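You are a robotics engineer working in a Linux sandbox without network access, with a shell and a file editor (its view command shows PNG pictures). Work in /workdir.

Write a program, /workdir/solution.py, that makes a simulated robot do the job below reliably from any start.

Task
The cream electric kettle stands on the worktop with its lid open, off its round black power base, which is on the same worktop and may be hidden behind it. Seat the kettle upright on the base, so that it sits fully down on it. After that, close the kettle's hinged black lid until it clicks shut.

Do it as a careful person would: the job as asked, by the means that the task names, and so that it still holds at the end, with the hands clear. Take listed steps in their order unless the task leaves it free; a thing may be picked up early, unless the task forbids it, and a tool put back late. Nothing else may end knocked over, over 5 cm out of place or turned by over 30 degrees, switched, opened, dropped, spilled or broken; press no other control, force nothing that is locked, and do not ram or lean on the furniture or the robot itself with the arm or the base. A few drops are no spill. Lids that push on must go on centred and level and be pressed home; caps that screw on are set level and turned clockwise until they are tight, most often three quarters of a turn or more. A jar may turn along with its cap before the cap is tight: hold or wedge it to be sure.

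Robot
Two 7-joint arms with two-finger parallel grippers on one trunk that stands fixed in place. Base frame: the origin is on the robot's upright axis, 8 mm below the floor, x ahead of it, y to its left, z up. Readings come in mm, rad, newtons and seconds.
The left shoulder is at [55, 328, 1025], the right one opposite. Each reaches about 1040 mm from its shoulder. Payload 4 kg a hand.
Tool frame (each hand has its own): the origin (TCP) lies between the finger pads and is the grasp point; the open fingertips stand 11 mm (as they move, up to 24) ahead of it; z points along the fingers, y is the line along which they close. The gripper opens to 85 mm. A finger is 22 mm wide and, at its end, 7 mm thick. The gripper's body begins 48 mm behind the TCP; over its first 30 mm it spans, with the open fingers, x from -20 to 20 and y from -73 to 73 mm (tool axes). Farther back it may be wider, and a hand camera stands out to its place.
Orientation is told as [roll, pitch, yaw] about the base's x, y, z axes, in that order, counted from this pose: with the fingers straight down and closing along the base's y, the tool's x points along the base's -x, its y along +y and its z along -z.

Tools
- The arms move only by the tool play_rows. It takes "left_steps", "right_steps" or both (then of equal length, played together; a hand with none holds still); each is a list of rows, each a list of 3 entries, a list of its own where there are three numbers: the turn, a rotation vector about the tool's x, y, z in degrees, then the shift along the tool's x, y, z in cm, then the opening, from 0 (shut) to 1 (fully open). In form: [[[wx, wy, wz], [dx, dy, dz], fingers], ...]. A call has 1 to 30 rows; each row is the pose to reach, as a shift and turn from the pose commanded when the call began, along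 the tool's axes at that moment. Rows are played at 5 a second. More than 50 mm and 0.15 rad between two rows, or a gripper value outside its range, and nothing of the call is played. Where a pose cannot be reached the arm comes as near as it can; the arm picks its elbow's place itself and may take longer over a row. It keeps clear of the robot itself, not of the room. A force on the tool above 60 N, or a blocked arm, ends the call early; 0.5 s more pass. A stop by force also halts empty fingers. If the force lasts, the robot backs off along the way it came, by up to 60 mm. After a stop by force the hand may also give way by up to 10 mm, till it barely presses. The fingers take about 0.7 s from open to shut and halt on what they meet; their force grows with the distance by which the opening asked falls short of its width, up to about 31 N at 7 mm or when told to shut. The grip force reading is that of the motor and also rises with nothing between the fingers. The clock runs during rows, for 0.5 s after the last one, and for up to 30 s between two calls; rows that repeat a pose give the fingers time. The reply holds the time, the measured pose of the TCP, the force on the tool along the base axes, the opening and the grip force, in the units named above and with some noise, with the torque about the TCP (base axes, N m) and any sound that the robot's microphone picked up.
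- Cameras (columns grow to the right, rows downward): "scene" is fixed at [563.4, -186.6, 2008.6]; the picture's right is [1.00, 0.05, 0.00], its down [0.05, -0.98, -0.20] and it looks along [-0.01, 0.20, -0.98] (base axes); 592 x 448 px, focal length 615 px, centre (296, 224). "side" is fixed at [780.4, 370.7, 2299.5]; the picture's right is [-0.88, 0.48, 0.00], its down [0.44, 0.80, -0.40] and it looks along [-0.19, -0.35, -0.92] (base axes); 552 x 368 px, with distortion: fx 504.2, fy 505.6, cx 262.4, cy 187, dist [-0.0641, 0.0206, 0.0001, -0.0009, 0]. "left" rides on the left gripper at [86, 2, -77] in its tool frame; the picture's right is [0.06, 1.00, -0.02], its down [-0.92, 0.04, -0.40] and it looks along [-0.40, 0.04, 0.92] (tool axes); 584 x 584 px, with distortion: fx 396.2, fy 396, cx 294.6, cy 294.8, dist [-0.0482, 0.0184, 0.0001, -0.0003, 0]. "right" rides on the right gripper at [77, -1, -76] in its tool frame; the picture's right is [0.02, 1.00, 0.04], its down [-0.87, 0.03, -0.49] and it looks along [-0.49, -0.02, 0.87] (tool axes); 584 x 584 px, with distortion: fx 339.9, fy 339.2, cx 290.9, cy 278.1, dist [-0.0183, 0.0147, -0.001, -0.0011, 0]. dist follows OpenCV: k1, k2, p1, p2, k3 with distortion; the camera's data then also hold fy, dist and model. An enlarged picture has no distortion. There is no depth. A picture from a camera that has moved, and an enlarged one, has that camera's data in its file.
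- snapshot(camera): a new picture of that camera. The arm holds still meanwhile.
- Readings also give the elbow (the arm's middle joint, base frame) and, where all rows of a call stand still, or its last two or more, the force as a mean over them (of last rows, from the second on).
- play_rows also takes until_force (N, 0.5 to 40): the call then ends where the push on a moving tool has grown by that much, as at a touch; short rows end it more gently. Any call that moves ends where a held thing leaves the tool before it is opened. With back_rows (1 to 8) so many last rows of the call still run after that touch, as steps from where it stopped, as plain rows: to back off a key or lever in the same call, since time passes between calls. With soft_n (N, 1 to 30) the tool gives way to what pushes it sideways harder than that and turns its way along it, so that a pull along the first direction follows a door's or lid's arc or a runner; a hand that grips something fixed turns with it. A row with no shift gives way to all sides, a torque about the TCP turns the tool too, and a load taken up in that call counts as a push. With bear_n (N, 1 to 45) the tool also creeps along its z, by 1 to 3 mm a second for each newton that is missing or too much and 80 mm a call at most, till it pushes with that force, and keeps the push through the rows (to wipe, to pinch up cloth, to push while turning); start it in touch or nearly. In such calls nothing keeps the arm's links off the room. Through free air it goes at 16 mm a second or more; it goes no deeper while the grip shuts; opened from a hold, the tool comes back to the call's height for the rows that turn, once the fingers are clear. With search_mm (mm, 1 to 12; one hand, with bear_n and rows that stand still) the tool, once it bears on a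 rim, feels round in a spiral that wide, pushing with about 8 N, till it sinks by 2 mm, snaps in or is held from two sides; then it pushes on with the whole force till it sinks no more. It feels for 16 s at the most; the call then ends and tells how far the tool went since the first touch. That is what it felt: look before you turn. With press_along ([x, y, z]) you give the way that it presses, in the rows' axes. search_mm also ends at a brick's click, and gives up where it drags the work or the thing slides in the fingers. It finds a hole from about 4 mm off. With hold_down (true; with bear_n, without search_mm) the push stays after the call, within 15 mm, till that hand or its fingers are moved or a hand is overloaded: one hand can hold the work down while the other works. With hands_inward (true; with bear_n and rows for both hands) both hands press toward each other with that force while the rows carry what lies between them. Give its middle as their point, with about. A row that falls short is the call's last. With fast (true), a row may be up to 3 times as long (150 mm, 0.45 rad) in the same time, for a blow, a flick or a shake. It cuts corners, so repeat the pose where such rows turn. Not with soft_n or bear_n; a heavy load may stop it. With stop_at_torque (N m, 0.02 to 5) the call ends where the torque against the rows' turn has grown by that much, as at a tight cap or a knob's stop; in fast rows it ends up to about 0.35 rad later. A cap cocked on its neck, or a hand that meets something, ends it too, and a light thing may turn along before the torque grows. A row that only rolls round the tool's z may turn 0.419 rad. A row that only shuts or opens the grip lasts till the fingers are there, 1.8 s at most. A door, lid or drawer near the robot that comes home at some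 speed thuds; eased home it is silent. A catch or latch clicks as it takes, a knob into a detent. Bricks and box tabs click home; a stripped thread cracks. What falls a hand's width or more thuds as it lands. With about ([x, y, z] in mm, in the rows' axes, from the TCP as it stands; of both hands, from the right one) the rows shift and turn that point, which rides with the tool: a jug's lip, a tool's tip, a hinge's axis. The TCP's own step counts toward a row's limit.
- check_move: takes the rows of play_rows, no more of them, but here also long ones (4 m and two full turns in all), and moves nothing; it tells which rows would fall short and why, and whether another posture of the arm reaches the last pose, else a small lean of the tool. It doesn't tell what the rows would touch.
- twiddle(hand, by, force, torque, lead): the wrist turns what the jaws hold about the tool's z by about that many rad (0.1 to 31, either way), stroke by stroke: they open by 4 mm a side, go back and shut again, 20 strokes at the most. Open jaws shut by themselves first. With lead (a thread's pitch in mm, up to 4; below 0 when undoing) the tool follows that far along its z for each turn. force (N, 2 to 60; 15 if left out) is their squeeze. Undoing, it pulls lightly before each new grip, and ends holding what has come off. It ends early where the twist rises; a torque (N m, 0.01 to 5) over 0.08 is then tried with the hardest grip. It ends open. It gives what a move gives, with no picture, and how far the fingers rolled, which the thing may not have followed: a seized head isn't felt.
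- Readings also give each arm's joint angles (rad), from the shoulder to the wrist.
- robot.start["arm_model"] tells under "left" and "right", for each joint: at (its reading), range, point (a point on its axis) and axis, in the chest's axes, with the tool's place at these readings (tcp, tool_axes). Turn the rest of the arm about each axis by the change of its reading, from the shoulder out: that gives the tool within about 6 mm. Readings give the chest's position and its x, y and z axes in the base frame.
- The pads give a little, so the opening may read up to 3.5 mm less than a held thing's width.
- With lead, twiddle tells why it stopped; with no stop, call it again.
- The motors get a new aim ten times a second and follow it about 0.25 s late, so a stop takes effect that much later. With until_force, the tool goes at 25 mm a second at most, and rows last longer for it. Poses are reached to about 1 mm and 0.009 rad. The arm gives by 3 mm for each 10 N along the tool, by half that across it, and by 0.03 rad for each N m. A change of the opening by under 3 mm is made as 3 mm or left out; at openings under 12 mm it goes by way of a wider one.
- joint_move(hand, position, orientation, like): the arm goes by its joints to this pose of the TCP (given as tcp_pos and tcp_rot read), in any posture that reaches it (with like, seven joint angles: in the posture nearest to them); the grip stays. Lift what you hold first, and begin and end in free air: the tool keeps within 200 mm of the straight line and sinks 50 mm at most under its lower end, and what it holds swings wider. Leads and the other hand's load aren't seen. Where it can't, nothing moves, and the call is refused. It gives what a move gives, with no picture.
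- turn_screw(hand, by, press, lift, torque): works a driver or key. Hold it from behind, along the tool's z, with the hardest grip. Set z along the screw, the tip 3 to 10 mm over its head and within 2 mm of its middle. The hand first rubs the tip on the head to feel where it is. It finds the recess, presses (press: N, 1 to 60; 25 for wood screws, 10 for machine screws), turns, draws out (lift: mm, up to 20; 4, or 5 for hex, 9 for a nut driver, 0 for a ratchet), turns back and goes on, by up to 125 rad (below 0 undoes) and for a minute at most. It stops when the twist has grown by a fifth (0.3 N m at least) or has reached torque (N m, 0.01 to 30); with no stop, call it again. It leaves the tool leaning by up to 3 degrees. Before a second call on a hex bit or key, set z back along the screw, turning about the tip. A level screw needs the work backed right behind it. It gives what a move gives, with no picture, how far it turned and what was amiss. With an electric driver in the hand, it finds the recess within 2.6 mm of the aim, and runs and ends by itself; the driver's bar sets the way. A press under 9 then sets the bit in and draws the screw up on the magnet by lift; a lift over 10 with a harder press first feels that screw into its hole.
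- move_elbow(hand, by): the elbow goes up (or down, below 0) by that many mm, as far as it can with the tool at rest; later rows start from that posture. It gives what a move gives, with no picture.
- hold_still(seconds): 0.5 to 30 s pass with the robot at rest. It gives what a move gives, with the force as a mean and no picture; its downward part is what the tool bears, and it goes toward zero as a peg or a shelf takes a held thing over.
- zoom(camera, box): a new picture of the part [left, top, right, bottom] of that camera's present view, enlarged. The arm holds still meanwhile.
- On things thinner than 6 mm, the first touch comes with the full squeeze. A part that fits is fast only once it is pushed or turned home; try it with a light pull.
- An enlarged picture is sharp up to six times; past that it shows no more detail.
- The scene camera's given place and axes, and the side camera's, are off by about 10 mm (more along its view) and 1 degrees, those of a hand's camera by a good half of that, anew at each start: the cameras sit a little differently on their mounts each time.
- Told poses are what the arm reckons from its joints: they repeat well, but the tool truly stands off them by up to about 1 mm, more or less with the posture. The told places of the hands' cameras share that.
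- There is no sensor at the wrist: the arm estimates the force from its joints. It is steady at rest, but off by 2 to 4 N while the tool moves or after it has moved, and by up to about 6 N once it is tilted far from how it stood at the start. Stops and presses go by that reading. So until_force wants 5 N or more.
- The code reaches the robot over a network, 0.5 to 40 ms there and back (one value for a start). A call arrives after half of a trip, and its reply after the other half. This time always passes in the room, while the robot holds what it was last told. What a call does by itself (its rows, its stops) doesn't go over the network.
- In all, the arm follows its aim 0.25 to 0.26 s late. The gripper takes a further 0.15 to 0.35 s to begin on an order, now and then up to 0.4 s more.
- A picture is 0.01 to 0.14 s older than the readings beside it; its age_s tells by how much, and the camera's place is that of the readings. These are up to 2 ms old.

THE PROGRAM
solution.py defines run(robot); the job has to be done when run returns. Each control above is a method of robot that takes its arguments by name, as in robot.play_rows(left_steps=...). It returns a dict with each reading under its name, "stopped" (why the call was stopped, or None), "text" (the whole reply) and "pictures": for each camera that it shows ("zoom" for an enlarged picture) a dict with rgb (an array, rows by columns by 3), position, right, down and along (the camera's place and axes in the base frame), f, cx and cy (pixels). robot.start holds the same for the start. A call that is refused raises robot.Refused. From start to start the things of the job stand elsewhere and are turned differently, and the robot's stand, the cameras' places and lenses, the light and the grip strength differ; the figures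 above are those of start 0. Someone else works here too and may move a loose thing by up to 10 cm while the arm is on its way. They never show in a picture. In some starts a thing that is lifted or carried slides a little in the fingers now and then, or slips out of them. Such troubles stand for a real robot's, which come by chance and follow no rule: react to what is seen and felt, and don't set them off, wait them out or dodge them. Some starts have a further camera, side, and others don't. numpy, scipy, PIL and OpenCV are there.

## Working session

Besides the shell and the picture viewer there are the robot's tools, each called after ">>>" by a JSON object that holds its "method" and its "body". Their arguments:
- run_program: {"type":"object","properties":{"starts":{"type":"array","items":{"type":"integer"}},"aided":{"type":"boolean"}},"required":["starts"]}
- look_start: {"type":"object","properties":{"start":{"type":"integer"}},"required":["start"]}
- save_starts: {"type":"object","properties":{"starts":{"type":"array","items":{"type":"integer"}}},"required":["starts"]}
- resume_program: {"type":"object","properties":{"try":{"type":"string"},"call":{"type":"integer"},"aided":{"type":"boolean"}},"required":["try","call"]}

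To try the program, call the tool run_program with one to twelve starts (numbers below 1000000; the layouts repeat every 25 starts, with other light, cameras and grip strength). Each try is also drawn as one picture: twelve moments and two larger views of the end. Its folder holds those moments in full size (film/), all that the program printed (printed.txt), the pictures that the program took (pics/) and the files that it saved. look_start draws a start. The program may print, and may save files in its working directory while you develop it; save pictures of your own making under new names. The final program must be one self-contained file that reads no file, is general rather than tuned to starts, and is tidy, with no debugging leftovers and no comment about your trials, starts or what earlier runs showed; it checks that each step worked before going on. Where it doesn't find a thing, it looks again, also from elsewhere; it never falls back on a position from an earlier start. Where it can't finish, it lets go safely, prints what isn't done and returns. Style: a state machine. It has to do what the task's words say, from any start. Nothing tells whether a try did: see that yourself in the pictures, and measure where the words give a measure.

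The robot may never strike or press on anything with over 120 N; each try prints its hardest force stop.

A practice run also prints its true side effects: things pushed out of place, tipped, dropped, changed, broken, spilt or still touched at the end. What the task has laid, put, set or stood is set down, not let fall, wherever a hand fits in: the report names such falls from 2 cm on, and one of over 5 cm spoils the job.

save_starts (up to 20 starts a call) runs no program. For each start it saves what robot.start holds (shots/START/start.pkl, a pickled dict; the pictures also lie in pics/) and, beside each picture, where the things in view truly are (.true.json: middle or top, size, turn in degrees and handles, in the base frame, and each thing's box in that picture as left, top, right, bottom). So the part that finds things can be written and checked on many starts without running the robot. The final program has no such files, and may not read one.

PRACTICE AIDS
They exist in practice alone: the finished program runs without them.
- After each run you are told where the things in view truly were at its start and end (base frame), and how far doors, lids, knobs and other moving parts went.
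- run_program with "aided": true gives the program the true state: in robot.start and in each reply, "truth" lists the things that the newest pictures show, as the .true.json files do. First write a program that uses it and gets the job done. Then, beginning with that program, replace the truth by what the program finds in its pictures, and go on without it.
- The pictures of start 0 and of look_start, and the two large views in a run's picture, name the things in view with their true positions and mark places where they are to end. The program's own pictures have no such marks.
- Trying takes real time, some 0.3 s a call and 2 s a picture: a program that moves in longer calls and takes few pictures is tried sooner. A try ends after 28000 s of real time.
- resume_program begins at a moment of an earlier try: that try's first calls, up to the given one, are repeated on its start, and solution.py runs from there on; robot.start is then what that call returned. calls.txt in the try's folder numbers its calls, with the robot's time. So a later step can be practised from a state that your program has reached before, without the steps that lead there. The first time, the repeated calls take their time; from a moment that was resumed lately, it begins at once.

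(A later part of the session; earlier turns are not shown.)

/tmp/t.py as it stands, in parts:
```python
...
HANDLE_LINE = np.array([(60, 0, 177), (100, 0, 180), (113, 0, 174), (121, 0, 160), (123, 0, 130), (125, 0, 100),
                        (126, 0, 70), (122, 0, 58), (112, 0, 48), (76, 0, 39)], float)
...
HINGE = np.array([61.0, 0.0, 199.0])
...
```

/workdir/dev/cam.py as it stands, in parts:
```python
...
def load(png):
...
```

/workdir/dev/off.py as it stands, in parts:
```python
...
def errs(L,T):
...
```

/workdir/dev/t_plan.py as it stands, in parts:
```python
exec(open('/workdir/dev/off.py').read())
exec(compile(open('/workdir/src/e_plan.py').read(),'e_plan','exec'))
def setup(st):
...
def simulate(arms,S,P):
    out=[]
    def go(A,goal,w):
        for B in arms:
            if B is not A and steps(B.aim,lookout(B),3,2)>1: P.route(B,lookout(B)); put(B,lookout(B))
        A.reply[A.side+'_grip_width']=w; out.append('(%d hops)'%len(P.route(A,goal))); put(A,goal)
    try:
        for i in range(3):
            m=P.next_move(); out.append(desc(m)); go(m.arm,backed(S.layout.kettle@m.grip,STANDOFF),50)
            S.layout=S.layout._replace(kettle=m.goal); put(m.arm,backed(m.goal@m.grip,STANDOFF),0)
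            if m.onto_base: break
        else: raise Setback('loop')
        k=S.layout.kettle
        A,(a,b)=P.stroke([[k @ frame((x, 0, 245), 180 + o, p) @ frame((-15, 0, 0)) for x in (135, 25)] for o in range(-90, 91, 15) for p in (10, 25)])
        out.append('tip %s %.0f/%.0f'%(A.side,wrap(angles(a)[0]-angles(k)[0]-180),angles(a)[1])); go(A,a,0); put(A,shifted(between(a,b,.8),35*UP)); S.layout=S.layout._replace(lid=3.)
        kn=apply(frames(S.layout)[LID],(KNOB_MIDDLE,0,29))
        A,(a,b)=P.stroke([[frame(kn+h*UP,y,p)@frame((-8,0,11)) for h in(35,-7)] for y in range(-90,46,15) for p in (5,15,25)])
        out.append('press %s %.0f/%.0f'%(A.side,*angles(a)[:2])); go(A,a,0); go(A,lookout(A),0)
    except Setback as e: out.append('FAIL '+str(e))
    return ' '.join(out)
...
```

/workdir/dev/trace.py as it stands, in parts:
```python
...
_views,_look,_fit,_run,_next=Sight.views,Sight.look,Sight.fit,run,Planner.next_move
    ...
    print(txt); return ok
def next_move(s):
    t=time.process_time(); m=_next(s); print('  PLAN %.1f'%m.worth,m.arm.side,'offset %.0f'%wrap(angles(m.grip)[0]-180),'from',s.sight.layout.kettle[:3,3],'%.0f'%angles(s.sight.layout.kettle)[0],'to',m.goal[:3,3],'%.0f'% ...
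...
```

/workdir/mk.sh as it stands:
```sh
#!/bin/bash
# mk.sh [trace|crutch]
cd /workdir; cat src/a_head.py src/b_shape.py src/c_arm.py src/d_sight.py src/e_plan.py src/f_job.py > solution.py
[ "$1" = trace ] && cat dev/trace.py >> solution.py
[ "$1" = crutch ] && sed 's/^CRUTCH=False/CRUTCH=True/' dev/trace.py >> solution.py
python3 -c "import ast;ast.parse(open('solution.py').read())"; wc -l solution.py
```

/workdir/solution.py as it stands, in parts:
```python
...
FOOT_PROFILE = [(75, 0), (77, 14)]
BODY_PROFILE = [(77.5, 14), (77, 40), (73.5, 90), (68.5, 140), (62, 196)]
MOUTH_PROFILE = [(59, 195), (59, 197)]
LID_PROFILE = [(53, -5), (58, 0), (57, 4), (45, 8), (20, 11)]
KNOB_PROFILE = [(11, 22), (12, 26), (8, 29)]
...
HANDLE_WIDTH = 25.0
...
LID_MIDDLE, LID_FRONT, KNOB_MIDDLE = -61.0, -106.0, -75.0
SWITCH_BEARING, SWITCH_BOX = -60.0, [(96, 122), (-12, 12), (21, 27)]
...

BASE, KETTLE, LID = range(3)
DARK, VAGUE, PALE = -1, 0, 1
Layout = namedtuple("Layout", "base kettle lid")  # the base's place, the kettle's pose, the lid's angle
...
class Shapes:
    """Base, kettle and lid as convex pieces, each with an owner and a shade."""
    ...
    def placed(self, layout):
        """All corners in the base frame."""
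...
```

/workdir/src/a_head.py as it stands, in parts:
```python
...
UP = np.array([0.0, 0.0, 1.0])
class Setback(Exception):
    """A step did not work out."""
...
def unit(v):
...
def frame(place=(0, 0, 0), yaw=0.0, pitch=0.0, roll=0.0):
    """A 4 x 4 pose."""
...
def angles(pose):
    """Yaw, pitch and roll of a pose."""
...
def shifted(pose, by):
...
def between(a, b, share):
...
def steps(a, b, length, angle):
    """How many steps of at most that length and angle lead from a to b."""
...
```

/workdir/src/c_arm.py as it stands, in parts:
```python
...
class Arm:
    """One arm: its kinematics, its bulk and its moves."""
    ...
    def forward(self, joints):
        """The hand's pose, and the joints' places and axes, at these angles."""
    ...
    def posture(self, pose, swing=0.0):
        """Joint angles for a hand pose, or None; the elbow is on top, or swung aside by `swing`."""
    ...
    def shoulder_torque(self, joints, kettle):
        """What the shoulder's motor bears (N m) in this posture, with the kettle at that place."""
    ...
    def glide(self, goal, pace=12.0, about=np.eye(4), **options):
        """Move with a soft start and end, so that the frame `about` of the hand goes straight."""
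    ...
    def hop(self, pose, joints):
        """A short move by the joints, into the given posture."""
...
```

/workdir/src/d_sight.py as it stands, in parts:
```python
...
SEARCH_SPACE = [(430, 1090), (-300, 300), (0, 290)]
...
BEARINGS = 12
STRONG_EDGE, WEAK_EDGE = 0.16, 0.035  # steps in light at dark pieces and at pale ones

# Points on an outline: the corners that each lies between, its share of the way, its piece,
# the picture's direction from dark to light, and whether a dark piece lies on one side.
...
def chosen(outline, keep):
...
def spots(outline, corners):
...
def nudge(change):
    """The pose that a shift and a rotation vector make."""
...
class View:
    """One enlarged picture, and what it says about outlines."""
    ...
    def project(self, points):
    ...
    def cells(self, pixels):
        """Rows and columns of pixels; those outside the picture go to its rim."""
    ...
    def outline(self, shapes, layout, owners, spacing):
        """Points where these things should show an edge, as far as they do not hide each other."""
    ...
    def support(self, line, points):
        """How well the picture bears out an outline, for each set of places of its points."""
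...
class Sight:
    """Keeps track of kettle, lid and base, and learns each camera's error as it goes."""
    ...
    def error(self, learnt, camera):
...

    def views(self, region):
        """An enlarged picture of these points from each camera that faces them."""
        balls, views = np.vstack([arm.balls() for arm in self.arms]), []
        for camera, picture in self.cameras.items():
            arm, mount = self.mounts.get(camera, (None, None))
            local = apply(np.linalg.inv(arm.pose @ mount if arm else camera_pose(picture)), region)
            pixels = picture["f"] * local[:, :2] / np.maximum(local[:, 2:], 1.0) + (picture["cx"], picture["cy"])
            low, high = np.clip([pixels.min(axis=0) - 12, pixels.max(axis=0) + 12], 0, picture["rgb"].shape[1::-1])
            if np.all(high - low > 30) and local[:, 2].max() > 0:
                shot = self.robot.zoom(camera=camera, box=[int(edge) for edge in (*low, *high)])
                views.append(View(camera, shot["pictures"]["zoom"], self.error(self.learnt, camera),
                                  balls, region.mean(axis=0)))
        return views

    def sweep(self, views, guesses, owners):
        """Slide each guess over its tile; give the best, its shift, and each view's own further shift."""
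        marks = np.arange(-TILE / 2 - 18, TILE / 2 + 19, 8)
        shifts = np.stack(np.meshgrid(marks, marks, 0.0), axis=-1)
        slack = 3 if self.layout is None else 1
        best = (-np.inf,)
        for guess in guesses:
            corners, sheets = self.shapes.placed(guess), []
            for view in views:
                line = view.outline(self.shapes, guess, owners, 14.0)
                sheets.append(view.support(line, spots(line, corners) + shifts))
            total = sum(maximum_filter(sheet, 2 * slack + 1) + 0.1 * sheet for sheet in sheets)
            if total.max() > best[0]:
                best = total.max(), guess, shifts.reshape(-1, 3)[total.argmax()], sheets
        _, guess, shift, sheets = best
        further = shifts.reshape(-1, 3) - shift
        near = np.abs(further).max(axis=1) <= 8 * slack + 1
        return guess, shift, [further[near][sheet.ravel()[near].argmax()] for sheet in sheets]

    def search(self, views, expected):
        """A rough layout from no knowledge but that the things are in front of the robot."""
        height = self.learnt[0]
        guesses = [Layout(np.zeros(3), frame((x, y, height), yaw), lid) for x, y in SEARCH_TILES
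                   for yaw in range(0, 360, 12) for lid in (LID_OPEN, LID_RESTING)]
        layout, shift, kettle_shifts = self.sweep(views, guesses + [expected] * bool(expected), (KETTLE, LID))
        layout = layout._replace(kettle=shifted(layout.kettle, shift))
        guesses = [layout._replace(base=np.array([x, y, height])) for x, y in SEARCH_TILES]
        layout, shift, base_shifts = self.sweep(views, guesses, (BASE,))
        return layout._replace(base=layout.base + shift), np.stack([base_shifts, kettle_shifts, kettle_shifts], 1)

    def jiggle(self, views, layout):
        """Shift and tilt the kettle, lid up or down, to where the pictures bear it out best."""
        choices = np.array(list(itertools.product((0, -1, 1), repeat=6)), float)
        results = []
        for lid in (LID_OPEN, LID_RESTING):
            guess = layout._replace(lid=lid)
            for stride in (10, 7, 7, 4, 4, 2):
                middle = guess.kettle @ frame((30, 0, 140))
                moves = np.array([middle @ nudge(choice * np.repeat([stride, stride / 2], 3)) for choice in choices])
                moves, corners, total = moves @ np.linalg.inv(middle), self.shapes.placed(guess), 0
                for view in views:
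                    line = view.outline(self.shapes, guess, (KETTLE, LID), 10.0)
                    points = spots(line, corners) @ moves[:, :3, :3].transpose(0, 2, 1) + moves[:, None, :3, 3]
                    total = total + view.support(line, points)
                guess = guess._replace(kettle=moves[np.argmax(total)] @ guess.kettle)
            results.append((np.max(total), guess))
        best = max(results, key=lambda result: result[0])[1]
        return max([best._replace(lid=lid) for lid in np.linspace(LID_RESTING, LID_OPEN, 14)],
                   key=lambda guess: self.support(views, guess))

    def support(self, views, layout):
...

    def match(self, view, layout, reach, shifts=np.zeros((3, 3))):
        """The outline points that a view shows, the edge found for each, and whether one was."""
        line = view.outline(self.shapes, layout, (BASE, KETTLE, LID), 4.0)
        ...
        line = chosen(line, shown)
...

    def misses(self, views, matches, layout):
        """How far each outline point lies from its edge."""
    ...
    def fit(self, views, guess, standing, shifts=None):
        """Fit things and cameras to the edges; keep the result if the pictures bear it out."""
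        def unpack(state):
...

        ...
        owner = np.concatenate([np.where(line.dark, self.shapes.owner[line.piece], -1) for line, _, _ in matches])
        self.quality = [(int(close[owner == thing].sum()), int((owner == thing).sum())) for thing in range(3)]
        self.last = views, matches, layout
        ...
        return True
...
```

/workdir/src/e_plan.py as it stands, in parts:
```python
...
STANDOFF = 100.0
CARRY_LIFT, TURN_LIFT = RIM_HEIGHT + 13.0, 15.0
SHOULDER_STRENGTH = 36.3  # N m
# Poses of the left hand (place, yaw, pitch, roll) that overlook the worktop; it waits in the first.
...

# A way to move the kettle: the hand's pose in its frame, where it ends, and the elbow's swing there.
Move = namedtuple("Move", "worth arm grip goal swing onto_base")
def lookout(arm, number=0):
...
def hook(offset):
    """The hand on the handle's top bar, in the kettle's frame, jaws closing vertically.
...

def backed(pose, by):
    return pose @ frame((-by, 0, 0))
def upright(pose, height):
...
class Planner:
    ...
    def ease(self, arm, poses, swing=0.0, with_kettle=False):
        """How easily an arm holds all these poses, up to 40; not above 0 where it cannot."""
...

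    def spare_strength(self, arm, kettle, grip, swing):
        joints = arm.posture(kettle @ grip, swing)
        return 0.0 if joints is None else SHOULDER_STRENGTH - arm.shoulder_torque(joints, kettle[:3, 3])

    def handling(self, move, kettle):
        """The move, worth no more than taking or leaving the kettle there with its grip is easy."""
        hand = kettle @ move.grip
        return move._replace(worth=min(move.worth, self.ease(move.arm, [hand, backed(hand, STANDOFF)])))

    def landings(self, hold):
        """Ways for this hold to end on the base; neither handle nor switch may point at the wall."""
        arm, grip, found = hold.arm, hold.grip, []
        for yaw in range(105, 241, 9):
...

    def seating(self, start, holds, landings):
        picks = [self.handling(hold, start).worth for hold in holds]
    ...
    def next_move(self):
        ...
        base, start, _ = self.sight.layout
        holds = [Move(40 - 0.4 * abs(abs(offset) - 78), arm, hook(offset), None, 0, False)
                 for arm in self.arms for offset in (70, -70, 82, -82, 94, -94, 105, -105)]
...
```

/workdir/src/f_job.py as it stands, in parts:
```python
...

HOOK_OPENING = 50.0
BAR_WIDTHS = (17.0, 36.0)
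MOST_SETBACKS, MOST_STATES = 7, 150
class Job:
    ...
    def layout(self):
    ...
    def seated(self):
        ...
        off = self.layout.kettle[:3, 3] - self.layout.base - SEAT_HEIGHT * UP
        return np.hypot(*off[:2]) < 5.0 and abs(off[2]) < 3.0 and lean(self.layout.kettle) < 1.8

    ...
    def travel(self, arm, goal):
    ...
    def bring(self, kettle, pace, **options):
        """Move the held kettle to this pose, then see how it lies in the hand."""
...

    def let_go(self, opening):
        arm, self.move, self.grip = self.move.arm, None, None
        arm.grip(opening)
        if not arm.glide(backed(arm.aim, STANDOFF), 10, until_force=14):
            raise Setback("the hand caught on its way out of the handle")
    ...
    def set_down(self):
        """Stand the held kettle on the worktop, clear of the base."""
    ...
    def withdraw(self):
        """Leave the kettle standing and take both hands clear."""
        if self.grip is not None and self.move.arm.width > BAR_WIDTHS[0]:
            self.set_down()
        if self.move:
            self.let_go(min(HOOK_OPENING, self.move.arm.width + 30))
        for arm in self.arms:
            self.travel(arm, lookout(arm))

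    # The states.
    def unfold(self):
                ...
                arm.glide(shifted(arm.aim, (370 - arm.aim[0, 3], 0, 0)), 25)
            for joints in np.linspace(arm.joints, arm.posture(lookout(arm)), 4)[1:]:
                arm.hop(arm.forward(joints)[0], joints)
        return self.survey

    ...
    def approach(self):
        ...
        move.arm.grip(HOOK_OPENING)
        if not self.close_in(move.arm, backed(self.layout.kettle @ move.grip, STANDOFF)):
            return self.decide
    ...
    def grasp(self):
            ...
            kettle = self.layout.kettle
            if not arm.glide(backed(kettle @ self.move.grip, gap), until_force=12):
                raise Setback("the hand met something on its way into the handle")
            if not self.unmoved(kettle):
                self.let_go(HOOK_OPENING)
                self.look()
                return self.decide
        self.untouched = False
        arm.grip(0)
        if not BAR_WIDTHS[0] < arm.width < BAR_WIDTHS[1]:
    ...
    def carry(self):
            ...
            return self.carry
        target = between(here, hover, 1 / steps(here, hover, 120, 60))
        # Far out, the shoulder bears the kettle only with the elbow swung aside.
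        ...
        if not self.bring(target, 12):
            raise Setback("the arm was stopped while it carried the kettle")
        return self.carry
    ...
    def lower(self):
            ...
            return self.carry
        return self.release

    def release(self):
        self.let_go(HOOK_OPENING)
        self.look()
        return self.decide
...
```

```bash
cd /workdir && cat >> dev/off.py <<'E'
def open_run(run):
    R=types.SimpleNamespace(start=pickle.load(open(f'/workdir/runs/{run}/start.pkl','rb')))
    return Sight(R,[Arm(R,s) for s in('left','right')]),sorted(glob.glob(f'/workdir/runs/{run}/look*.pkl'))
def mkviews(S,d,k=0,skip=()):
    r=d['rec'][k]
    return [View(c,p,S.error(S.learnt,c),d['balls'],r['middle']) for c,p,_ in r['shots'] if c not in skip]
E
cat > dev/shape1.py <<'E'
exec(open('/workdir/dev/off.py').read())
for run in sys.argv[1:]:
    S,files=open_run(run); out=[]
    for f in files:
        d=pickle.load(open(f,'rb')); T=Layout(*d['truth']); V=mkviews(S,d)
        if S.layout is None:
            g,sh=S.search(V,None); ok=S.fit(V,g,True,sh)
        else:
            g=S.jiggle(V,T)._replace(lid=T.lid); ok=S.fit(V,g,d['standing'])
        if ok:
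            for v in V: v.edges=None; v.light=v.light.astype('float16')
            tilt=[x['tilt'] for c,p,tr in d['rec'][0]['shots'] for x in tr if x['name']=='kettle'][-1]
            out.append(dict(views=[v.__dict__ for v in V],layout=tuple(S.layout),truth=tuple(T),flat=tilt==0 and abs(T.kettle[2,3]-T.base[2])<1.5))
    pickle.dump(dict(looks=out,learnt=S.learnt),open(f'/tmp/sh_{run}.pkl','wb')); print(run,len(out),len(files),S.learnt,flush=True)
E
export OMP_NUM_THREADS=1; python3 dev/shape1.py 010_start0 010_start1 & python3 dev/shape1.py 010_start2 010_start4; wait
cat > dev/shape2.py <<'E'
exec(open('/workdir/dev/off.py').read())
import copy
G=globals()
NAMES='BASE_PROFILE FOOT_PROFILE BODY_PROFILE MOUTH_PROFILE LID_PROFILE KNOB_PROFILE HANDLE_LINE HANDLE_WIDTH HINGE LID_MIDDLE LID_FRONT KNOB_MIDDLE SWITCH_BEARING SWITCH_BOX'.split()
shp=[np.shape(G[n]) for n in NAMES]; p0=np.concatenate([np.ravel(G[n]) for n in NAMES]).astype(float)
def setp(p):
    i=0
    for n,s in zip(NAMES,shp):
        k=int(np.prod(s)); G[n]=p[i:i+k].reshape(s).tolist(); i+=k
runs=[]
for run in sys.argv[1:]:
    S,_=open_run(run); d=pickle.load(open(f'/tmp/sh_{run}.pkl','rb')); S.learnt=d['learnt']
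    for L in d['looks']:
        vs=[]
        for x in L['views']:
            v=View.__new__(View); v.__dict__=x; vs.append(v)
        L['views']=vs; L['layout']=Layout(*L['layout']); L['truth']=Layout(*L['truth'])
    runs.append((S,d['looks']))
p=p0.copy(); P=len(p)
for it,reach in enumerate((5,4,4,3,3,3,2.5)):
    dS=[]
    for k in range(P):
        q=p.copy(); q[k]+=.01; setp(q); dS.append((Shapes(),G['HINGE']))
    setp(p); sh=Shapes(); hinge=G['HINGE']
    H=np.eye(P)/1.0**2*4; b=H@(p0-p); back=[]; tot=[]
    for S,looks in runs:
        C=len(S.learnt); S0=Sight(S.robot,S.arms); Hr=np.zeros((C+P,C+P)); br=np.zeros(C+P)
        Hr[:C,:C]=np.linalg.inv(S0.doubt); br[:C]=Hr[:C,:C]@(S0.learnt-S.learnt)
        Hr[0,0]+=10; br[0]+=10*(looks[0]['truth'].kettle[2,3]-S.learnt[0]); bk=[]
        for L in looks:
            V,g=L['views'],L['layout']; S.shapes=sh
            def unpack(st,V=V,g=g,L=L,S=S):
                for v in V: v.pose=v.told@nudge(S.error(st[9:],v.camera))
                k=g.kettle@nudge(st[2:8])
                if L['flat']: k=frame((*k[:2,3],st[9]),angles(k)[0])
                return Layout(np.append(g.base[:2]+st[:2],st[9]),k,L['truth'].lid)
            st=np.append(np.zeros(9),S.learnt); lay=unpack(st); M=[]
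            for v in V:
                keep=v.light; v.light=keep.astype('float32'); M.append(S.match(v,lay,reach)); v.light=keep
            m=S.misses(V,M,lay); J=[(S.misses(V,M,unpack(st+c))-m)/.01 for c in .01*np.eye(len(st))]; unpack(st)
            for s2,h2 in dS:
                S.shapes=s2; G['HINGE']=h2; J.append((S.misses(V,M,lay)-m)/.01)
            S.shapes=sh; G['HINGE']=hinge; J=np.array(J)
            f=np.concatenate([x[2] for x in M]); dk=np.concatenate([x[0].dark for x in M]); pc=np.concatenate([x[0].piece for x in M])
            w=f*np.where(dk,.4,.15)/(1+(m/(.25*reach))**2); tot.append(np.column_stack([pc,dk,f,m]))
            A=(J*w)@J.T; r=-(J*w)@m; A[:9,:9]+=np.eye(9)*1e-3
            A[0,0]+=1;A[1,1]+=1; r[:2]+=L['truth'].base[:2]-lay.base[:2]
            K=np.linalg.solve(A[:9,:9],np.column_stack([A[:9,9:],r[:9]]))
            Hr+=A[9:,9:]-A[9:,:9]@K[:,:-1]; br+=r[9:]-A[9:,:9]@K[:,-1]; bk.append((K,unpack)); L['M']=M
        K=np.linalg.solve(Hr[:C,:C],np.column_stack([Hr[:C,C:],br[:C]]))
        H+=Hr[C:,C:]-Hr[C:,:C]@K[:,:-1]; b+=br[C:]-Hr[C:,:C]@K[:,-1]; back.append((K,bk))
    dp=np.linalg.solve(H,b); p=p+dp
    for (S,looks),(K,bk) in zip(runs,back):
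        dc=K[:,-1]-K[:,:-1]@dp; S.learnt=S.learnt+dc
        for L,(K2,unpack) in zip(looks,bk): L['layout']=unpack(np.append(K2[:,-1]-K2[:,:-1]@np.append(dc,dp),S.learnt))
    t=np.vstack(tot); ok=(t[:,2]>0)&(abs(t[:,3])<1); print(it,abs(dp).max().round(2),ok[t[:,1]>0].mean().round(3),ok[t[:,1]==0].mean().round(3),flush=True)
for k in np.unique(t[:,0]):
    for dk in (1,0):
        s=(t[:,0]==k)&(t[:,1]==dk)
        if s.any(): print('%d%s n%d f%.2f ok%.2f mad%.2f'%(k,'pd'[dk],s.sum(),t[s,2].mean(),ok[s].mean(),np.median(abs(t[s&(t[:,2]>0),3]))),end='; ')
print(); setp(p.round(1))
for n in NAMES: print(n,'=',G[n])
for S,looks in runs:
    for L in looks[1],looks[-1]:
        a,T=L['layout'],L['truth']; print(errs(a,T),'local',(np.linalg.inv(T.kettle)@a.kettle)[:3,3],'over base',a.kettle[:3,3]-a.base)
E
timeout 570 python3 dev/shape2.py 010_start0 010_start1 010_start2 010_start4
```

```text
010_start2 19 19 [913.8   1.1  -7.7  16.3  -0.7   0.5   0.   -7.1   7.3  15.9   0.6   0.2  -0.4  -4.3   0.4   2.5  -0.1   0.   -0.1  -0.5   3.2  12.4  -0.   -0.2  -0.2]
010_start0 28 29 [918.5  -4.1  -8.2   8.3  -0.8   0.4  -0.4   2.9   0.6  -5.   -0.3   0.2  -0.7  -3.8  -5.7   2.   -0.2   0.5  -1.   12.3   7.3  -0.7  -0.7  -1.4  -0.2]
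010_start4 23 23 [903.5   0.3 -11.1  25.9   0.9   0.6   0.5  -2.3   1.8  10.6   0.4   0.    0.   -5.    1.3   3.1   0.2  -0.4  -0.3  -8.3  -2.4  11.5   0.3   1.    0.2]
010_start1 19 19 [917.6  -9.2  -1.6  -9.5  -0.8  -0.3  -0.9  -3.2   8.4  -0.6  -0.9  -0.1  -0.2  -1.9   1.9  -2.3   0.2   0.4  -0.4  12.   -4.7  11.9   0.4  -0.2   0.3]
0 2.35 0.478 0.405
1 0.93 0.706 0.569
2 0.54 0.751 0.69
3 1.39 0.769 0.773
4 0.16 0.771 0.783
5 1.72 0.775 0.789
6 2.42 0.777 0.727
0d n28281 f0.91 ok0.80 mad0.21; 1d n9770 f0.56 ok0.44 mad0.37; 2d n12950 f0.97 ok0.88 mad0.20; 2p n16324 f0.96 ok0.64 mad0.62; 3d n700 f0.76 ok0.28 mad1.39; 3p n11976 f0.99 ok0.84 mad0.35; 5d n4535 f0.91 ok0.86 mad0.24; 6d n2375 f0.95 ok0.90 mad0.28; 7d n1706 f0.97 ok0.91 mad0.30; 8d n1864 f0.96 ok0.85 mad0.35; 9d n2122 f0.97 ok0.88 mad0.37; 10d n4149 f0.98 ok0.90 mad0.27; 11d n3693 f0.96 ok0.86 mad0.27; 12d n1953 f0.96 ok0.83 mad0.40; 13d n1710 f0.98 ok0.85 mad0.43; 14d n2783 f0.99 ok0.92 mad0.35; 15d n16735 f0.88 ok0.70 mad0.38; 16d n1581 f0.90 ok0.77 mad0.36; 
BASE_PROFILE = [[89.7, 1.6], [90.0, 22.4]]
FOOT_PROFILE = [[78.2, 2.5], [79.6, 13.2]]
BODY_PROFILE = [[78.6, 16.7], [77.4, 39.9], [72.8, 90.1], [68.5, 140.0], [59.3, 195.8]]
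MOUTH_PROFILE = [[58.6, 195.4], [59.0, 196.3]]
LID_PROFILE = [[53.2, -6.1], [59.0, -1.2], [57.8, 2.2], [45.7, 5.7], [19.9, 8.9]]
KNOB_PROFILE = [[11.1, 19.4], [11.3, 25.6], [8.6, 27.2]]
HANDLE_LINE = [[59.6, 177.5, 11.3], [84.6, 180.0, 11.8], [102.4, 179.7, 11.8], [115.0, 170.9, 11.9], [121.2, 158.2, 11.6], [124.0, 115.1, 11.1], [126.4, 70.9, 10.5], [121.9, 56.7, 10.7], [111.2, 46.5, 10.7], [72.7, 35.8, 11.0]]
HANDLE_WIDTH = 22.2
HINGE = [61.6, 0.2, 198.9]
LID_MIDDLE = -61.3
LID_FRONT = -102.3
KNOB_MIDDLE = -74.8
SWITCH_BEARING = -60.1
SWITCH_BOX = [[96.7, 125.6], [-12.4, 12.3], [21.1, 24.0]]
base [-0.4 -0.1 -0.5] ket [-0.1 -0.6 -0.1] yaw 0.2 lean 0.0 lid 0.0 local [-0.2  0.6 -0.1] over base [-215.6   -0.9    0. ]
base [-0.8 -0.3 -0.5] ket [0.1 0.  0.3] yaw 0.5 lean 0.1 lid 0.0 local [-0.  -0.1  0.3] over base [ 0.7 -0.4 16.5]
base [-0.3 -0.4 -0.6] ket [ 0.1 -0.  -0.2] yaw -0.5 lean 0.0 lid 0.0 local [ 0.1  0.  -0.2] over base [-283.7   57.9    0. ]
base [-0.4 -0.5  0.8] ket [-0.6 -1.1 -0.3] yaw 0.0 lean 0.2 lid 0.0 local [-0.9  0.8 -0.3] over base [ 0.5 -5.9 15.9]
base [0.3 1.3 0.3] ket [ 0.9  1.3 -0.3] yaw -0.3 lean 0.0 lid 0.0 local [ 1.1  1.1 -0.3] over base [-324.5  -24.     0. ]
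base [0.1 1.3 0.3] ket [ 0.1  1.2 -0.1] yaw -0.4 lean 0.1 lid 0.0 local [ 1.1 -0.6 -0.1] over base [ 2.8 -2.9 16.3]
base [-0.3 -0.   0.5] ket [-0.2 -0.2 -0.1] yaw 0.0 lean 0.0 lid 0.0 local [ 0.3  0.1 -0.1] over base [-234.5   31.     0. ]
base [-0.9  0.3  0.5] ket [-1.2  0.9 -0.1] yaw 0.4 lean 0.2 lid 0.0 local [ 0.5 -1.4 -0.1] over base [ 0.1 -0.2 16. ]
```

```bash
cd /workdir && python3 - <<'E'
s=open('src/b_shape.py').read()
old=s[s.index('BASE_PROFILE ='):s.index('BASE, KETTLE, LID =')]
new='''BASE_PROFILE = [(89.7, 1.5), (90, 22.5)]
FOOT_PROFILE = [(77.8, 2), (77.8, 15)]
BODY_PROFILE = [(78.5, 16.5), (77.3, 40), (73, 90), (68, 140), (59.5, 195.8)]
MOUTH_PROFILE = [(58.5, 195.5), (58.5, 196.3)]
LID_PROFILE = [(53.2, -6), (59, -1.2), (57.8, 2.2), (45.7, 5.7), (20, 9)]
KNOB_PROFILE = [(11.2, 19.5), (11.2, 25.5), (8.5, 27.5)]
HANDLE_LINE = [(60, 177.5, 11.5), (84.5, 180, 11.8), (102.5, 179.7, 11.8), (115, 171, 11.8), (121.2, 158, 11.6),
               (124, 115, 11.1), (126.4, 71, 10.6), (122, 56.7, 10.6), (111, 46.5, 10.7),
               (72.5, 35.8, 11)]  # x, z, half thickness
HANDLE_WIDTH = 22.2
HINGE = (61.6, 0.0, 199.0)
LID_MIDDLE, LID_FRONT, KNOB_MIDDLE = -61.3, -102.3, -75.0
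SWITCH_BEARING, SWITCH_BOX = -60.0, [(96.7, 125.6), (-12.4, 12.4), (21, 24)]
SPOUT = [(-88, 9, 201), (-88, 9, 194), (-34, 51, 198), (-34, 51, 190), (-65, 12, 160)]

TOP_BAR = np.array([87.0, 0.0, 179.5])
LID_OPEN, LID_RESTING = 82.0, 3.0
SEAT_HEIGHT, RIM_HEIGHT = 16.2, 24.0

'''
open('src/b_shape.py','w').write(s.replace(old,new))
E
cat > /tmp/d.py <<'E'
exec(open('/workdir/dev/off.py').read())
np.set_printoptions(precision=2)
for run in sys.argv[1:]:
    S,files=open_run(run)
    for i,f in enumerate(files):
        d=pickle.load(open(f,'rb')); T=Layout(*d['truth']); V=mkviews(S,d)
        if S.layout is None:
            g,sh=S.search(V,None); ok=S.fit(V,g,True,sh)
        else:
            g=S.jiggle(V,T)._replace(lid=T.lid); ok=S.fit(V,g,d['standing'])
        r=[]
        for lid in (3,15,30,45,60,72,82):
            L=g._replace(lid=lid); C=S.shapes.placed(L); a=n=0
            for v in V:
                line=v.outline(S.shapes,L,(KETTLE,LID),6.); line=chosen(line,S.shapes.owner[line.piece]==LID); P=spots(line,C)
                a+=v.support(line,P); n+=v.clear[v.cells(v.project(P)[0])].sum()
            r.append(a/n)
        if i%3==0 or not ok: print(run,i,ok,T.lid,np.array(r),n,[round(a/max(b,1),2) for a,b in S.quality],errs(S.last[2],T)[:62])
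E
export OMP_NUM_THREADS=1; python3 /tmp/d.py 010_start0 010_start1 >/tmp/a.txt & python3 /tmp/d.py 010_start2 010_start4 >/tmp/b.txt; wait; cat /tmp/a.txt /tmp/b.txt | cut -c9-
```

```text
t0 0 True 82.0 [ 0.4   0.23  0.02 -0.07 -0.06  0.03  0.28] 189 [0.86, 0.72, 0.69] base [-1.43  2.98 -3.81] ket [-2.31  2.87 -3.41] yaw 0.1 lean 
t0 3 True 82.0 [ 0.36  0.14 -0.01 -0.07 -0.07  0.03  0.38] 188 [0.87, 0.8, 0.69] base [-0.91 -0.35 -0.75] ket [-1.06 -0.57 -0.35] yaw -0.1 lean
t0 6 True 82.0 [ 0.28  0.13 -0.03 -0.08 -0.07  0.1   0.38] 186 [0.86, 0.81, 0.83] base [-0.71 -0.39  0.72] ket [-0.56 -0.78 -0.28] yaw 0.0 lean 
t0 9 True 82.0 [ 0.37  0.21 -0.01 -0.1  -0.12 -0.09  0.41] 115 [0.88, 0.76, 0.77] base [-0.64 -0.37  0.78] ket [-0.41 -0.78 -0.22] yaw 0.0 lean 
t0 12 True 2.9 [ 0.61  0.34  0.11 -0.03 -0.07 -0.13 -0.15] 171 [0.86, 0.8, 0.78] base [-0.73 -0.9  -0.5 ] ket [-0.31 -1.24 -0.06] yaw -0.3 lean
t0 15 True 2.9 [ 0.59  0.42  0.07 -0.05 -0.11 -0.17 -0.24] 155 [0.83, 0.82, 0.83] base [-0.64 -0.21  1.02] ket [-0.16 -0.8   0.37] yaw -0.3 lean
t0 18 True 2.9 [ 0.59  0.41  0.11 -0.08 -0.1  -0.16 -0.21] 134 [0.86, 0.74, 0.87] base [-0.87 -0.35  1.15] ket [-2.    0.74  0.23] yaw -0.3 lean
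t0 21 True 2.9 [ 0.5   0.34  0.07 -0.02  0.04 -0.1  -0.13] 133 [0.77, 0.93, 0.83] base [-1.02 -0.3   1.02] ket [-0.48  1.55  0.5 ] yaw 0.3 lean 
t0 24 True 2.9 [ 0.53  0.22  0.05  0.   -0.04 -0.14 -0.17] 157 [0.82, 0.93, 0.8] base [-0.86 -0.31  1.03] ket [ 0.11 -0.19  0.31] yaw 0.5 lean 
t0 27 True -0.0 [ 0.63  0.31  0.16  0.19  0.07 -0.15 -0.21] 84 [0.76, 0.95, 0.96] base [-0.86 -0.32  1.08] ket [-0.01 -0.1   0.72] yaw 0.5 lean 
t1 0 True 82.0 [ 0.3  -0.05 -0.16 -0.25 -0.2   0.13  0.27] 173 [0.94, 0.79, 0.81] base [ 9.55 -2.48 -0.78] ket [ 7.99 -1.99 -0.38] yaw -0.5 lean
t1 3 True 82.0 [ 0.37 -0.04 -0.19 -0.26 -0.19 -0.01  0.51] 176 [0.92, 0.85, 0.85] base [-0.1  -0.8   0.43] ket [-0.27  0.14 -0.57] yaw -0.6 lean
t1 6 True 81.9 [ 0.45 -0.03 -0.17 -0.19 -0.16  0.03  0.35] 103 [0.9, 0.84, 0.77] base [-0.07 -0.73  0.47] ket [-0.55  0.32 -0.53] yaw -0.4 lean
t1 9 True 81.5 [ 0.52  0.05 -0.17 -0.19 -0.14  0.06  0.52] 51 [0.88, 0.76, 0.9] base [-0.13 -0.67  0.49] ket [13.72 -3.19 -3.86] yaw -0.4 lean
t1 12 True 2.9 [ 0.52  0.15 -0.01 -0.06 -0.02  0.06  0.05] 101 [0.86, 0.95, 0.78] base [-0.37 -0.86  0.49] ket [-5.17 21.45 -6.21] yaw -0.4 lean
t1 15 True 2.9 [ 0.52  0.19  0.05  0.01  0.06  0.03 -0.01] 108 [0.86, 0.93, 0.8] base [-0.42 -0.99  0.47] ket [-2.46 11.65 -2.97] yaw 0.4 lean 
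t1 18 True 2.9 [ 0.51  0.19  0.09  0.06 -0.02 -0.05 -0.12] 125 [0.8, 0.95, 0.81] base [-0.31 -1.    0.45] ket [-0.74 -1.38  0.04] yaw -0.1 lean
t2 0 True 82.0 [ 0.38  0.1  -0.13 -0.28 -0.25 -0.11  0.31] 173 [0.89, 0.73, 0.8] base [ 4.04 -6.    7.21] ket [ 1.7  -6.24  6.61] yaw -0.4 lean
t2 3 True 82.0 [ 0.38  0.03 -0.06 -0.17 -0.18  0.01  0.49] 173 [0.89, 0.79, 0.82] base [0.97 2.27 0.66] ket [ 0.78  1.32 -0.34] yaw -0.2 lean 0.
t2 6 True 82.0 [ 0.42  0.11 -0.03 -0.17 -0.2  -0.16  0.08] 81 [0.89, 0.76, 0.83] base [0.83 2.2  0.71] ket [ 0.76  1.37 -0.29] yaw -0.2 lean 0.
t2 9 True 82.0 [ 0.06 -0.15 -0.2  -0.23 -0.2  -0.03  0.5 ] 137 [0.8, 0.87, 0.89] base [1.01 1.58 0.71] ket [-0.   -5.13  3.06] yaw 0.1 lean 3.8
t2 12 True 2.9 [ 0.45  0.11 -0.13 -0.18 -0.2  -0.19 -0.21] 191 [0.86, 0.97, 0.71] base [0.51 1.76 0.77] ket [0.08 1.26 0.41] yaw -0.0 lean 0.3 l
t2 15 True 2.9 [ 0.44 -0.03 -0.17 -0.16 -0.11 -0.12 -0.18] 109 [0.85, 0.95, 0.74] base [0.29 1.13 0.75] ket [0.1  0.77 0.06] yaw -0.1 lean 0.3 l
t2 18 True -0.0 [ 0.41  0.05 -0.11 -0.16 -0.15 -0.13 -0.19] 142 [0.89, 0.97, 0.88] base [0.32 1.18 0.41] ket [0.05 1.04 0.41] yaw -0.3 lean 0.3 l
t4 0 True 82.0 [ 0.24 -0.02 -0.13 -0.15 -0.19 -0.19  0.1 ] 185 [0.88, 0.74, 0.73] base [-1.88 -2.33  6.07] ket [-2.68 -1.82  5.47] yaw -0.4 lean
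t4 3 True 82.0 [ 0.4   0.15 -0.05 -0.12 -0.12  0.02  0.39] 178 [0.85, 0.79, 0.75] base [-1.   -0.27  0.68] ket [-0.81 -0.35  0.08] yaw -0.2 lean
t4 6 True 82.0 [ 0.38  0.13 -0.05 -0.12 -0.14 -0.03  0.4 ] 178 [0.83, 0.78, 0.78] base [-1.08 -0.3   0.73] ket [-0.71 -0.36  0.13] yaw -0.2 lean
t4 9 True 82.0 [ 0.39  0.08 -0.09 -0.14 -0.16 -0.07  0.39] 127 [0.83, 0.78, 0.78] base [-1.14 -0.29  1.15] ket [-0.81 -0.3   0.15] yaw -0.2 lean
t4 12 True 81.9 [ 0.21  0.06  0.01 -0.04  0.02  0.22  0.5 ] 159 [0.78, 0.97, 0.83] base [-1.51 -0.07  1.17] ket [-1.83 -0.52  0.96] yaw 0.2 lean 
t4 15 True 81.9 [ 0.16  0.08 -0.01 -0.01  0.05  0.16  0.49] 211 [0.79, 0.97, 0.87] base [-1.23  0.04  1.18] ket [-1.97  0.37  0.58] yaw 0.3 lean 
t4 18 True 81.9 [0.25 0.09 0.01 0.01 0.03 0.2  0.49] 183 [0.74, 0.94, 0.88] base [-1.2   0.33  1.26] ket [-1.86  0.61  0.59] yaw 0.3 lean 
t4 21 True -0.0 [ 0.55  0.17  0.07  0.05 -0.08 -0.11 -0.15] 106 [0.77, 0.97, 0.95] base [-1.19  0.45  1.3 ] ket [-1.76  0.82  0.76] yaw 0.2 lean 
```

```bash
cd /workdir && python3 - <<'E'
def sub(path,pairs):
    s=open(path).read()
    for a,b in pairs:
        if isinstance(a,tuple): i=s.index(a[0]); j=s.index(a[1],i) if a[1] else len(s); s=s[:i]+b+s[j:]
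        else:
            assert s.count(a)==1,(a,s.count(a)); s=s.replace(a,b)
    open(path,'w').write(s)
import inspect
open('dev/sub.py','w').write('''def sub(path,pairs):
    s=open(path).read()
    for a,b in pairs:
        if isinstance(a,tuple): i=s.index(a[0]); j=s.index(a[1],i) if a[1] else len(s); s=s[:i]+b+s[j:]
        else:
            assert s.count(a)==1,(a,s.count(a)); s=s.replace(a,b)
    open(path,'w').write(s)
''')
sub('src/d_sight.py',[
(('    def jiggle(','    def match('),'''    def jiggle(self, views, guess):
        """Shift and tilt the kettle to where the pictures bear it out best."""
        choices = np.array(list(itertools.product((0, -1, 1), repeat=6))) * np.repeat([1, 0.5], 3)
        for stride in (10, 7, 7, 4, 4, 2):
            middle = guess.kettle @ frame((30, 0, 140))
            moves = middle @ np.array([nudge(stride * choice) for choice in choices]) @ np.linalg.inv(middle)
            corners, total = self.shapes.placed(guess), 0
            for view in views:
                line = view.outline(self.shapes, guess, (KETTLE, LID), 10.0)
                points = spots(line, corners) @ moves[:, :3, :3].transpose(0, 2, 1) + moves[:, None, :3, 3]
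                total = total + view.support(line, points)
            guess = guess._replace(kettle=moves[np.argmax(total)] @ guess.kettle)
        return guess

    def lid_support(self, views, layout):
        corners, total, count = self.shapes.placed(layout), 0, 1
        for view in views:
            line = view.outline(self.shapes, layout, (KETTLE, LID), 6.0)
            line = chosen(line, self.shapes.owner[line.piece] == LID)
            total, count = total + view.support(line, spots(line, corners)), count + len(line.piece)
        return total / count

'''),
('''"""Fit things and cameras to the edges; keep the result if the pictures bear it out."""''','''"""Fit the things, the worktop's height and the cameras' errors to the edges."""'''),
(('        self.quality = [',None),'''        counts = np.array([(close[owner == thing].sum(), np.sum(owner == thing)) for thing in (BASE, KETTLE, LID)])
        borne_out = counts[:, 0] >= np.maximum(LEAST_POINTS, LEAST_SHARES * counts[:, 1])
        return Fit(layout, state[9:], np.linalg.inv(normal)[9:, 9:], borne_out)

    def settle(self, views, guess, standing, shifts=None):
        """Refine a guess, and keep it if the pictures bear out every thing."""
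        # The dark mouth looks much like a lid that is down, so the upright lid is tried first.
        fit = self.fit(views, guess._replace(lid=LID_OPEN), standing, shifts)
        if not fit.borne_out[LID]:
            lid = max(np.arange(LID_RESTING, LID_OPEN + 6, 6),
                      key=lambda angle: self.lid_support(views, fit.layout._replace(lid=angle)))
            fit = self.fit(views, guess._replace(lid=lid), standing, shifts)
        if fit.borne_out.all():
            self.layout, self.learnt, self.doubt = fit[:3]
            self.first = self.first or fit.layout
        return fit.borne_out.all()

    def look(self, expected, standing):
        """Find the things where they are expected or else anywhere; tell whether they were found."""
        if expected:
            corners = self.shapes.placed(expected._replace(lid=LID_OPEN))
            views = self.views(np.vstack([corners + shift for shift in 25 * np.vstack([np.eye(3), -np.eye(3)])]))
            if views and self.settle(views, self.jiggle(views, expected), standing):
                return True
        views = self.views(np.array(list(itertools.product(*SEARCH_SPACE))) + self.learnt[0] * UP)
        for lid in (LID_OPEN, LID_RESTING) if views else ():
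            guess, shifts = self.search(views, expected, lid)
            if self.layout:
                guess, shifts = self.jiggle(views, guess), None
            if self.settle(views, guess, standing, shifts):
                return True
            self.correct(views, self.learnt)
        return False


'''),
('''            for view in views:
                view.pose = view.told @ nudge(self.error(state[9:], view.camera))
''','''            self.correct(views, state[9:])
'''),
('''    def views(self, region):''','''    def correct(self, views, learnt):
        for view in views:
            view.pose = view.told @ nudge(self.error(learnt, view.camera))

    def views(self, region):'''),
('def search(self, views, expected):','def search(self, views, expected, lid):'),
('''lid) for x, y in SEARCH_TILES
                   for yaw in range(0, 360, 12) for lid in (LID_OPEN, LID_RESTING)]''','''lid)
                   for x, y in SEARCH_TILES for yaw in range(0, 360, 12)]'''),
('''# Points on an outline:''','''LEAST_POINTS, LEAST_SHARES = 20, np.array([0.45, 0.55, 0.4])  # of an outline that must meet an edge

Fit = namedtuple("Fit", "layout learnt doubt borne_out")
# Points on an outline:'''),
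('at pale ones\n\n','at pale ones\n'),
])
sub('src/e_plan.py',[
('''SHOULDER_STRENGTH =''','''RUN_IN = 90.0
SHOULDER_STRENGTH ='''),
('''# A way to move the kettle''','''# The kettle's weight would cock the jaws on the bar, so they are shut already cocked by as much.
COCKED = frame(TOP_BAR, pitch=11) @ frame(-TOP_BAR)

# A way to move the kettle'''),
('''def backed(pose, by):''','''def entry(kettle, move):
    """The hand's pose in the handle before it is cocked."""
    return kettle @ np.linalg.inv(COCKED) @ move.grip


def gate(move):
    """Where the kettle has ended its turn and the elbow swings aside; the goal, if it need not."""
    toward = unit((move.goal[:3, 3] - move.arm.shoulder) * (1, 1, 0))
    return shifted(move.goal, -RUN_IN * toward) if move.swing else move.goal


def backed(pose, by):'''),
('''        hand = kettle @ move.grip
        return move._replace(worth=min(move.worth, self.ease(move.arm, [hand, backed(hand, STANDOFF)])))
''','''        poses = [kettle @ move.grip, entry(kettle, move), backed(entry(kettle, move), STANDOFF)]
        return move._replace(worth=min(move.worth, self.ease(move.arm, poses, move.swing)))
'''),
(('        arm, grip, found = hold.arm','    def seating('),'''        found = []
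        for yaw in range(105, 241, 9):
            goal = frame(self.sight.layout.base + SEAT_HEIGHT * UP, yaw)
            # Far out, the shoulder bears the kettle only with the elbow swung aside.
            for swing in (0, 30, -30, 45, -45, 60, -60):
                move = self.handling(hold._replace(goal=goal, swing=swing, onto_base=True), goal)
                strength = 22 * self.spare_strength(move, goal, swing) if move.worth > 0 else 0
                liking = 1 - abs(yaw - 180) / 700 - abs(swing) / 400
                found.append(move._replace(worth=min(move.worth, strength) * liking))
                if strength > 40:
                    break
        return [move for move in found if move.worth > 0]

    def best(self, start, moves):
        """The most worthy of these moves whose whole way from start is free, or None."""
        for move in sorted(moves, key=lambda move: -move.worth):
            way = [between(start, gate(move), share) @ move.grip for share in np.linspace(0, 1, 7)]
            if (move.worth > 0 and self.ease(move.arm, way) > 0 and self.spare_strength(move, gate(move), 0) > 0
                    and all(self.ease(move.arm, way[-1:], share * move.swing) > 0 for share in (0.5, 0.75, 1))):
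                return move
        return None

'''),
('''    def spare_strength(self, arm, kettle, grip, swing):
        joints = arm.posture(kettle @ grip, swing)
        return 0.0 if joints is None else SHOULDER_STRENGTH - arm.shoulder_torque(joints, kettle[:3, 3])''','''    def spare_strength(self, move, kettle, swing):
        joints = move.arm.posture(kettle @ move.grip, swing)
        return 0.0 if joints is None else SHOULDER_STRENGTH - move.arm.shoulder_torque(joints, kettle[:3, 3])'''),
('arm, hook(offset), None','arm, COCKED @ hook(offset), None'),
('40 - 0.4 * abs(abs(offset) - 78)','40 - 0.5 * abs(abs(offset) - 76)'),
])
sub('src/f_job.py',[
('HOOK_OPENING = 50.0','HOOK_OPENING, LOOSE_OPENING = 50.0, 39.0'),
('BAR_WIDTHS = (17.0, 36.0)','BAR_WIDTHS = (17.0, 37.0)'),
('< 5.0 and abs(off[2])','< 7.5 and abs(off[2])'),
(('    def let_go(','        if not arm.glide(backed(arm.aim, STANDOFF)'),'''    def let_go(self):
        """Open the hand and draw it out of the handle."""
        move, grip, arm = self.move, self.grip, self.move.arm
        self.move = self.grip = None
        if arm.opening < LOOSE_OPENING:
            arm.grip(LOOSE_OPENING)
        if grip is not None:
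            arm.glide(entry(arm.aim @ np.linalg.inv(grip), move), 8)
            arm.grip(HOOK_OPENING)
'''),
('''        if self.grip is not None and self.move.arm.width > BAR_WIDTHS[0]:
            self.set_down()
        if self.move:
            self.let_go(min(HOOK_OPENING, self.move.arm.width + 30))
        for arm in self.arms:
            self.travel(arm, lookout(arm))
''','''        if self.grip is not None:
            self.set_down()
        if self.move:
            self.let_go()
        for arm in self.arms:
            try:
                self.travel(arm, lookout(arm))
            except Setback:
                self.rear_up(arm)

    def rear_up(self, arm):
        """From any posture: raise the whole arm, then turn its wrist to face the worktop."""
        raised = arm.joints
        raised[1] = min(raised[1], 0.0)
        for goal in (raised, arm.posture(lookout(arm))):
            count = int(np.ceil(np.abs(goal - arm.joints).max() / 1.1 - 0.05))
            for joints in np.linspace(arm.joints, goal, count + 1)[1:]:
                arm.hop(arm.forward(joints)[0], joints)
'''),
('''            for joints in np.linspace(arm.joints, arm.posture(lookout(arm)), 4)[1:]:
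                arm.hop(arm.forward(joints)[0], joints)
''','''            self.rear_up(arm)
'''),
('backed(self.layout.kettle @ move.grip, STANDOFF)','backed(entry(self.layout.kettle, move), STANDOFF)'),
('backed(kettle @ self.move.grip, gap)','backed(entry(kettle, self.move), gap)'),
('''                self.let_go(HOOK_OPENING)
                self.look()
                return self.decide
        self.untouched = False
''','''                return self.release
        self.untouched = False
        arm.grip(LOOSE_OPENING)
        arm.glide(self.layout.kettle @ self.move.grip, 8)
'''),
('''        self.let_go(HOOK_OPENING)
''','''        self.let_go()
'''),
(('        target = between(here, hover, 1','            raise Setback("the arm was stopped while'),'''        if steps(here, hover, RUN_IN + 20, 10) > 1:
            hover = upright(gate(self.move), height)
        elif self.move.onto_base:
            self.move.arm.swing(self.move.swing)
        if not self.bring(between(here, hover, 1 / steps(here, hover, 120, 60)), 12):
'''),
])
sub('dev/trace.py',[
('def next_move(s):','''_match=Sight.match
def match(s,*a):
    m=_match(s,*a); s.ms.append(m); return m
def fit(s,views,*a):
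    s.ms=[]; f=_fit(s,views,*a); M=s.ms[-len(views):]; s.last=(views,M,f.layout)
    close=np.concatenate([m[2] for m in M])&(abs(s.misses(views,M,f.layout))<1.5); o=np.concatenate([np.where(m[0].dark,s.shapes.owner[m[0].piece],-1) for m in M])
    s.quality=[(int(close[o==k].sum()),int((o==k).sum())) for k in range(3)]; return f
Sight.match,Sight.fit=match,fit
def next_move(s):'''),
])
E
sed -i 's/backed(S.layout.kettle@m.grip,STANDOFF)/backed(entry(S.layout.kettle,m),STANDOFF)/; s/backed(m.goal@m.grip,STANDOFF)/backed(entry(m.goal,m),STANDOFF)/' dev/t_plan.py
export OMP_NUM_THREADS=1; python3 dev/t_plan.py 0 1 2 3 4 5 6 > /tmp/a.txt 2>&1 & python3 dev/t_plan.py 7 8 9 10 11 12 13 > /tmp/b.txt 2>&1; wait; cat /tmp/a.txt /tmp/b.txt | sed -E 's/\([0-9] hops\) //g'; ./mk.sh trace
```

```text
0 left w34 off-70 yaw177 sw0 tip left -60/10 press left -60/5 1s
1 left w26 off94 yaw105 sw60 tip left 60/10 press left -15/5 1s
2 left w29 off82 yaw105 sw45 tip left 45/10 press left -30/5 2s
3 left w16 off105 yaw75 sw0 TURN right w29 off70 yaw123 sw-60 tip right 60/10 press right 0/5 2s
4 left w40 off-82 yaw195 sw0 tip left -60/10 press left -45/5 1s
5 right w29 off94 yaw114 sw-30 tip right 60/10 press right 0/5 1s
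6 left w33 off-94 yaw213 sw0 tip left -60/10 press left -30/5 1s
7 right w39 off70 yaw141 sw0 tip right 60/10 press right 15/5 1s
8 left w40 off-70 yaw186 sw0 tip left -60/10 press left -60/5 1s
9 left w5 off105 yaw90 sw0 TURN right w35 off70 yaw132 sw30 tip right 60/10 press right 0/5 3s
10 left w40 off-70 yaw195 sw0 tip left -60/10 press left -45/5 1s
11 left w33 off-94 yaw213 sw0 tip left -60/10 press left -30/5 1s
12 left w38 off-70 yaw186 sw-30 tip left -60/10 press left -45/5 1s
13 left w30 off94 yaw105 sw0 tip left 45/10 press left -30/5 1s
1209 solution.py
```

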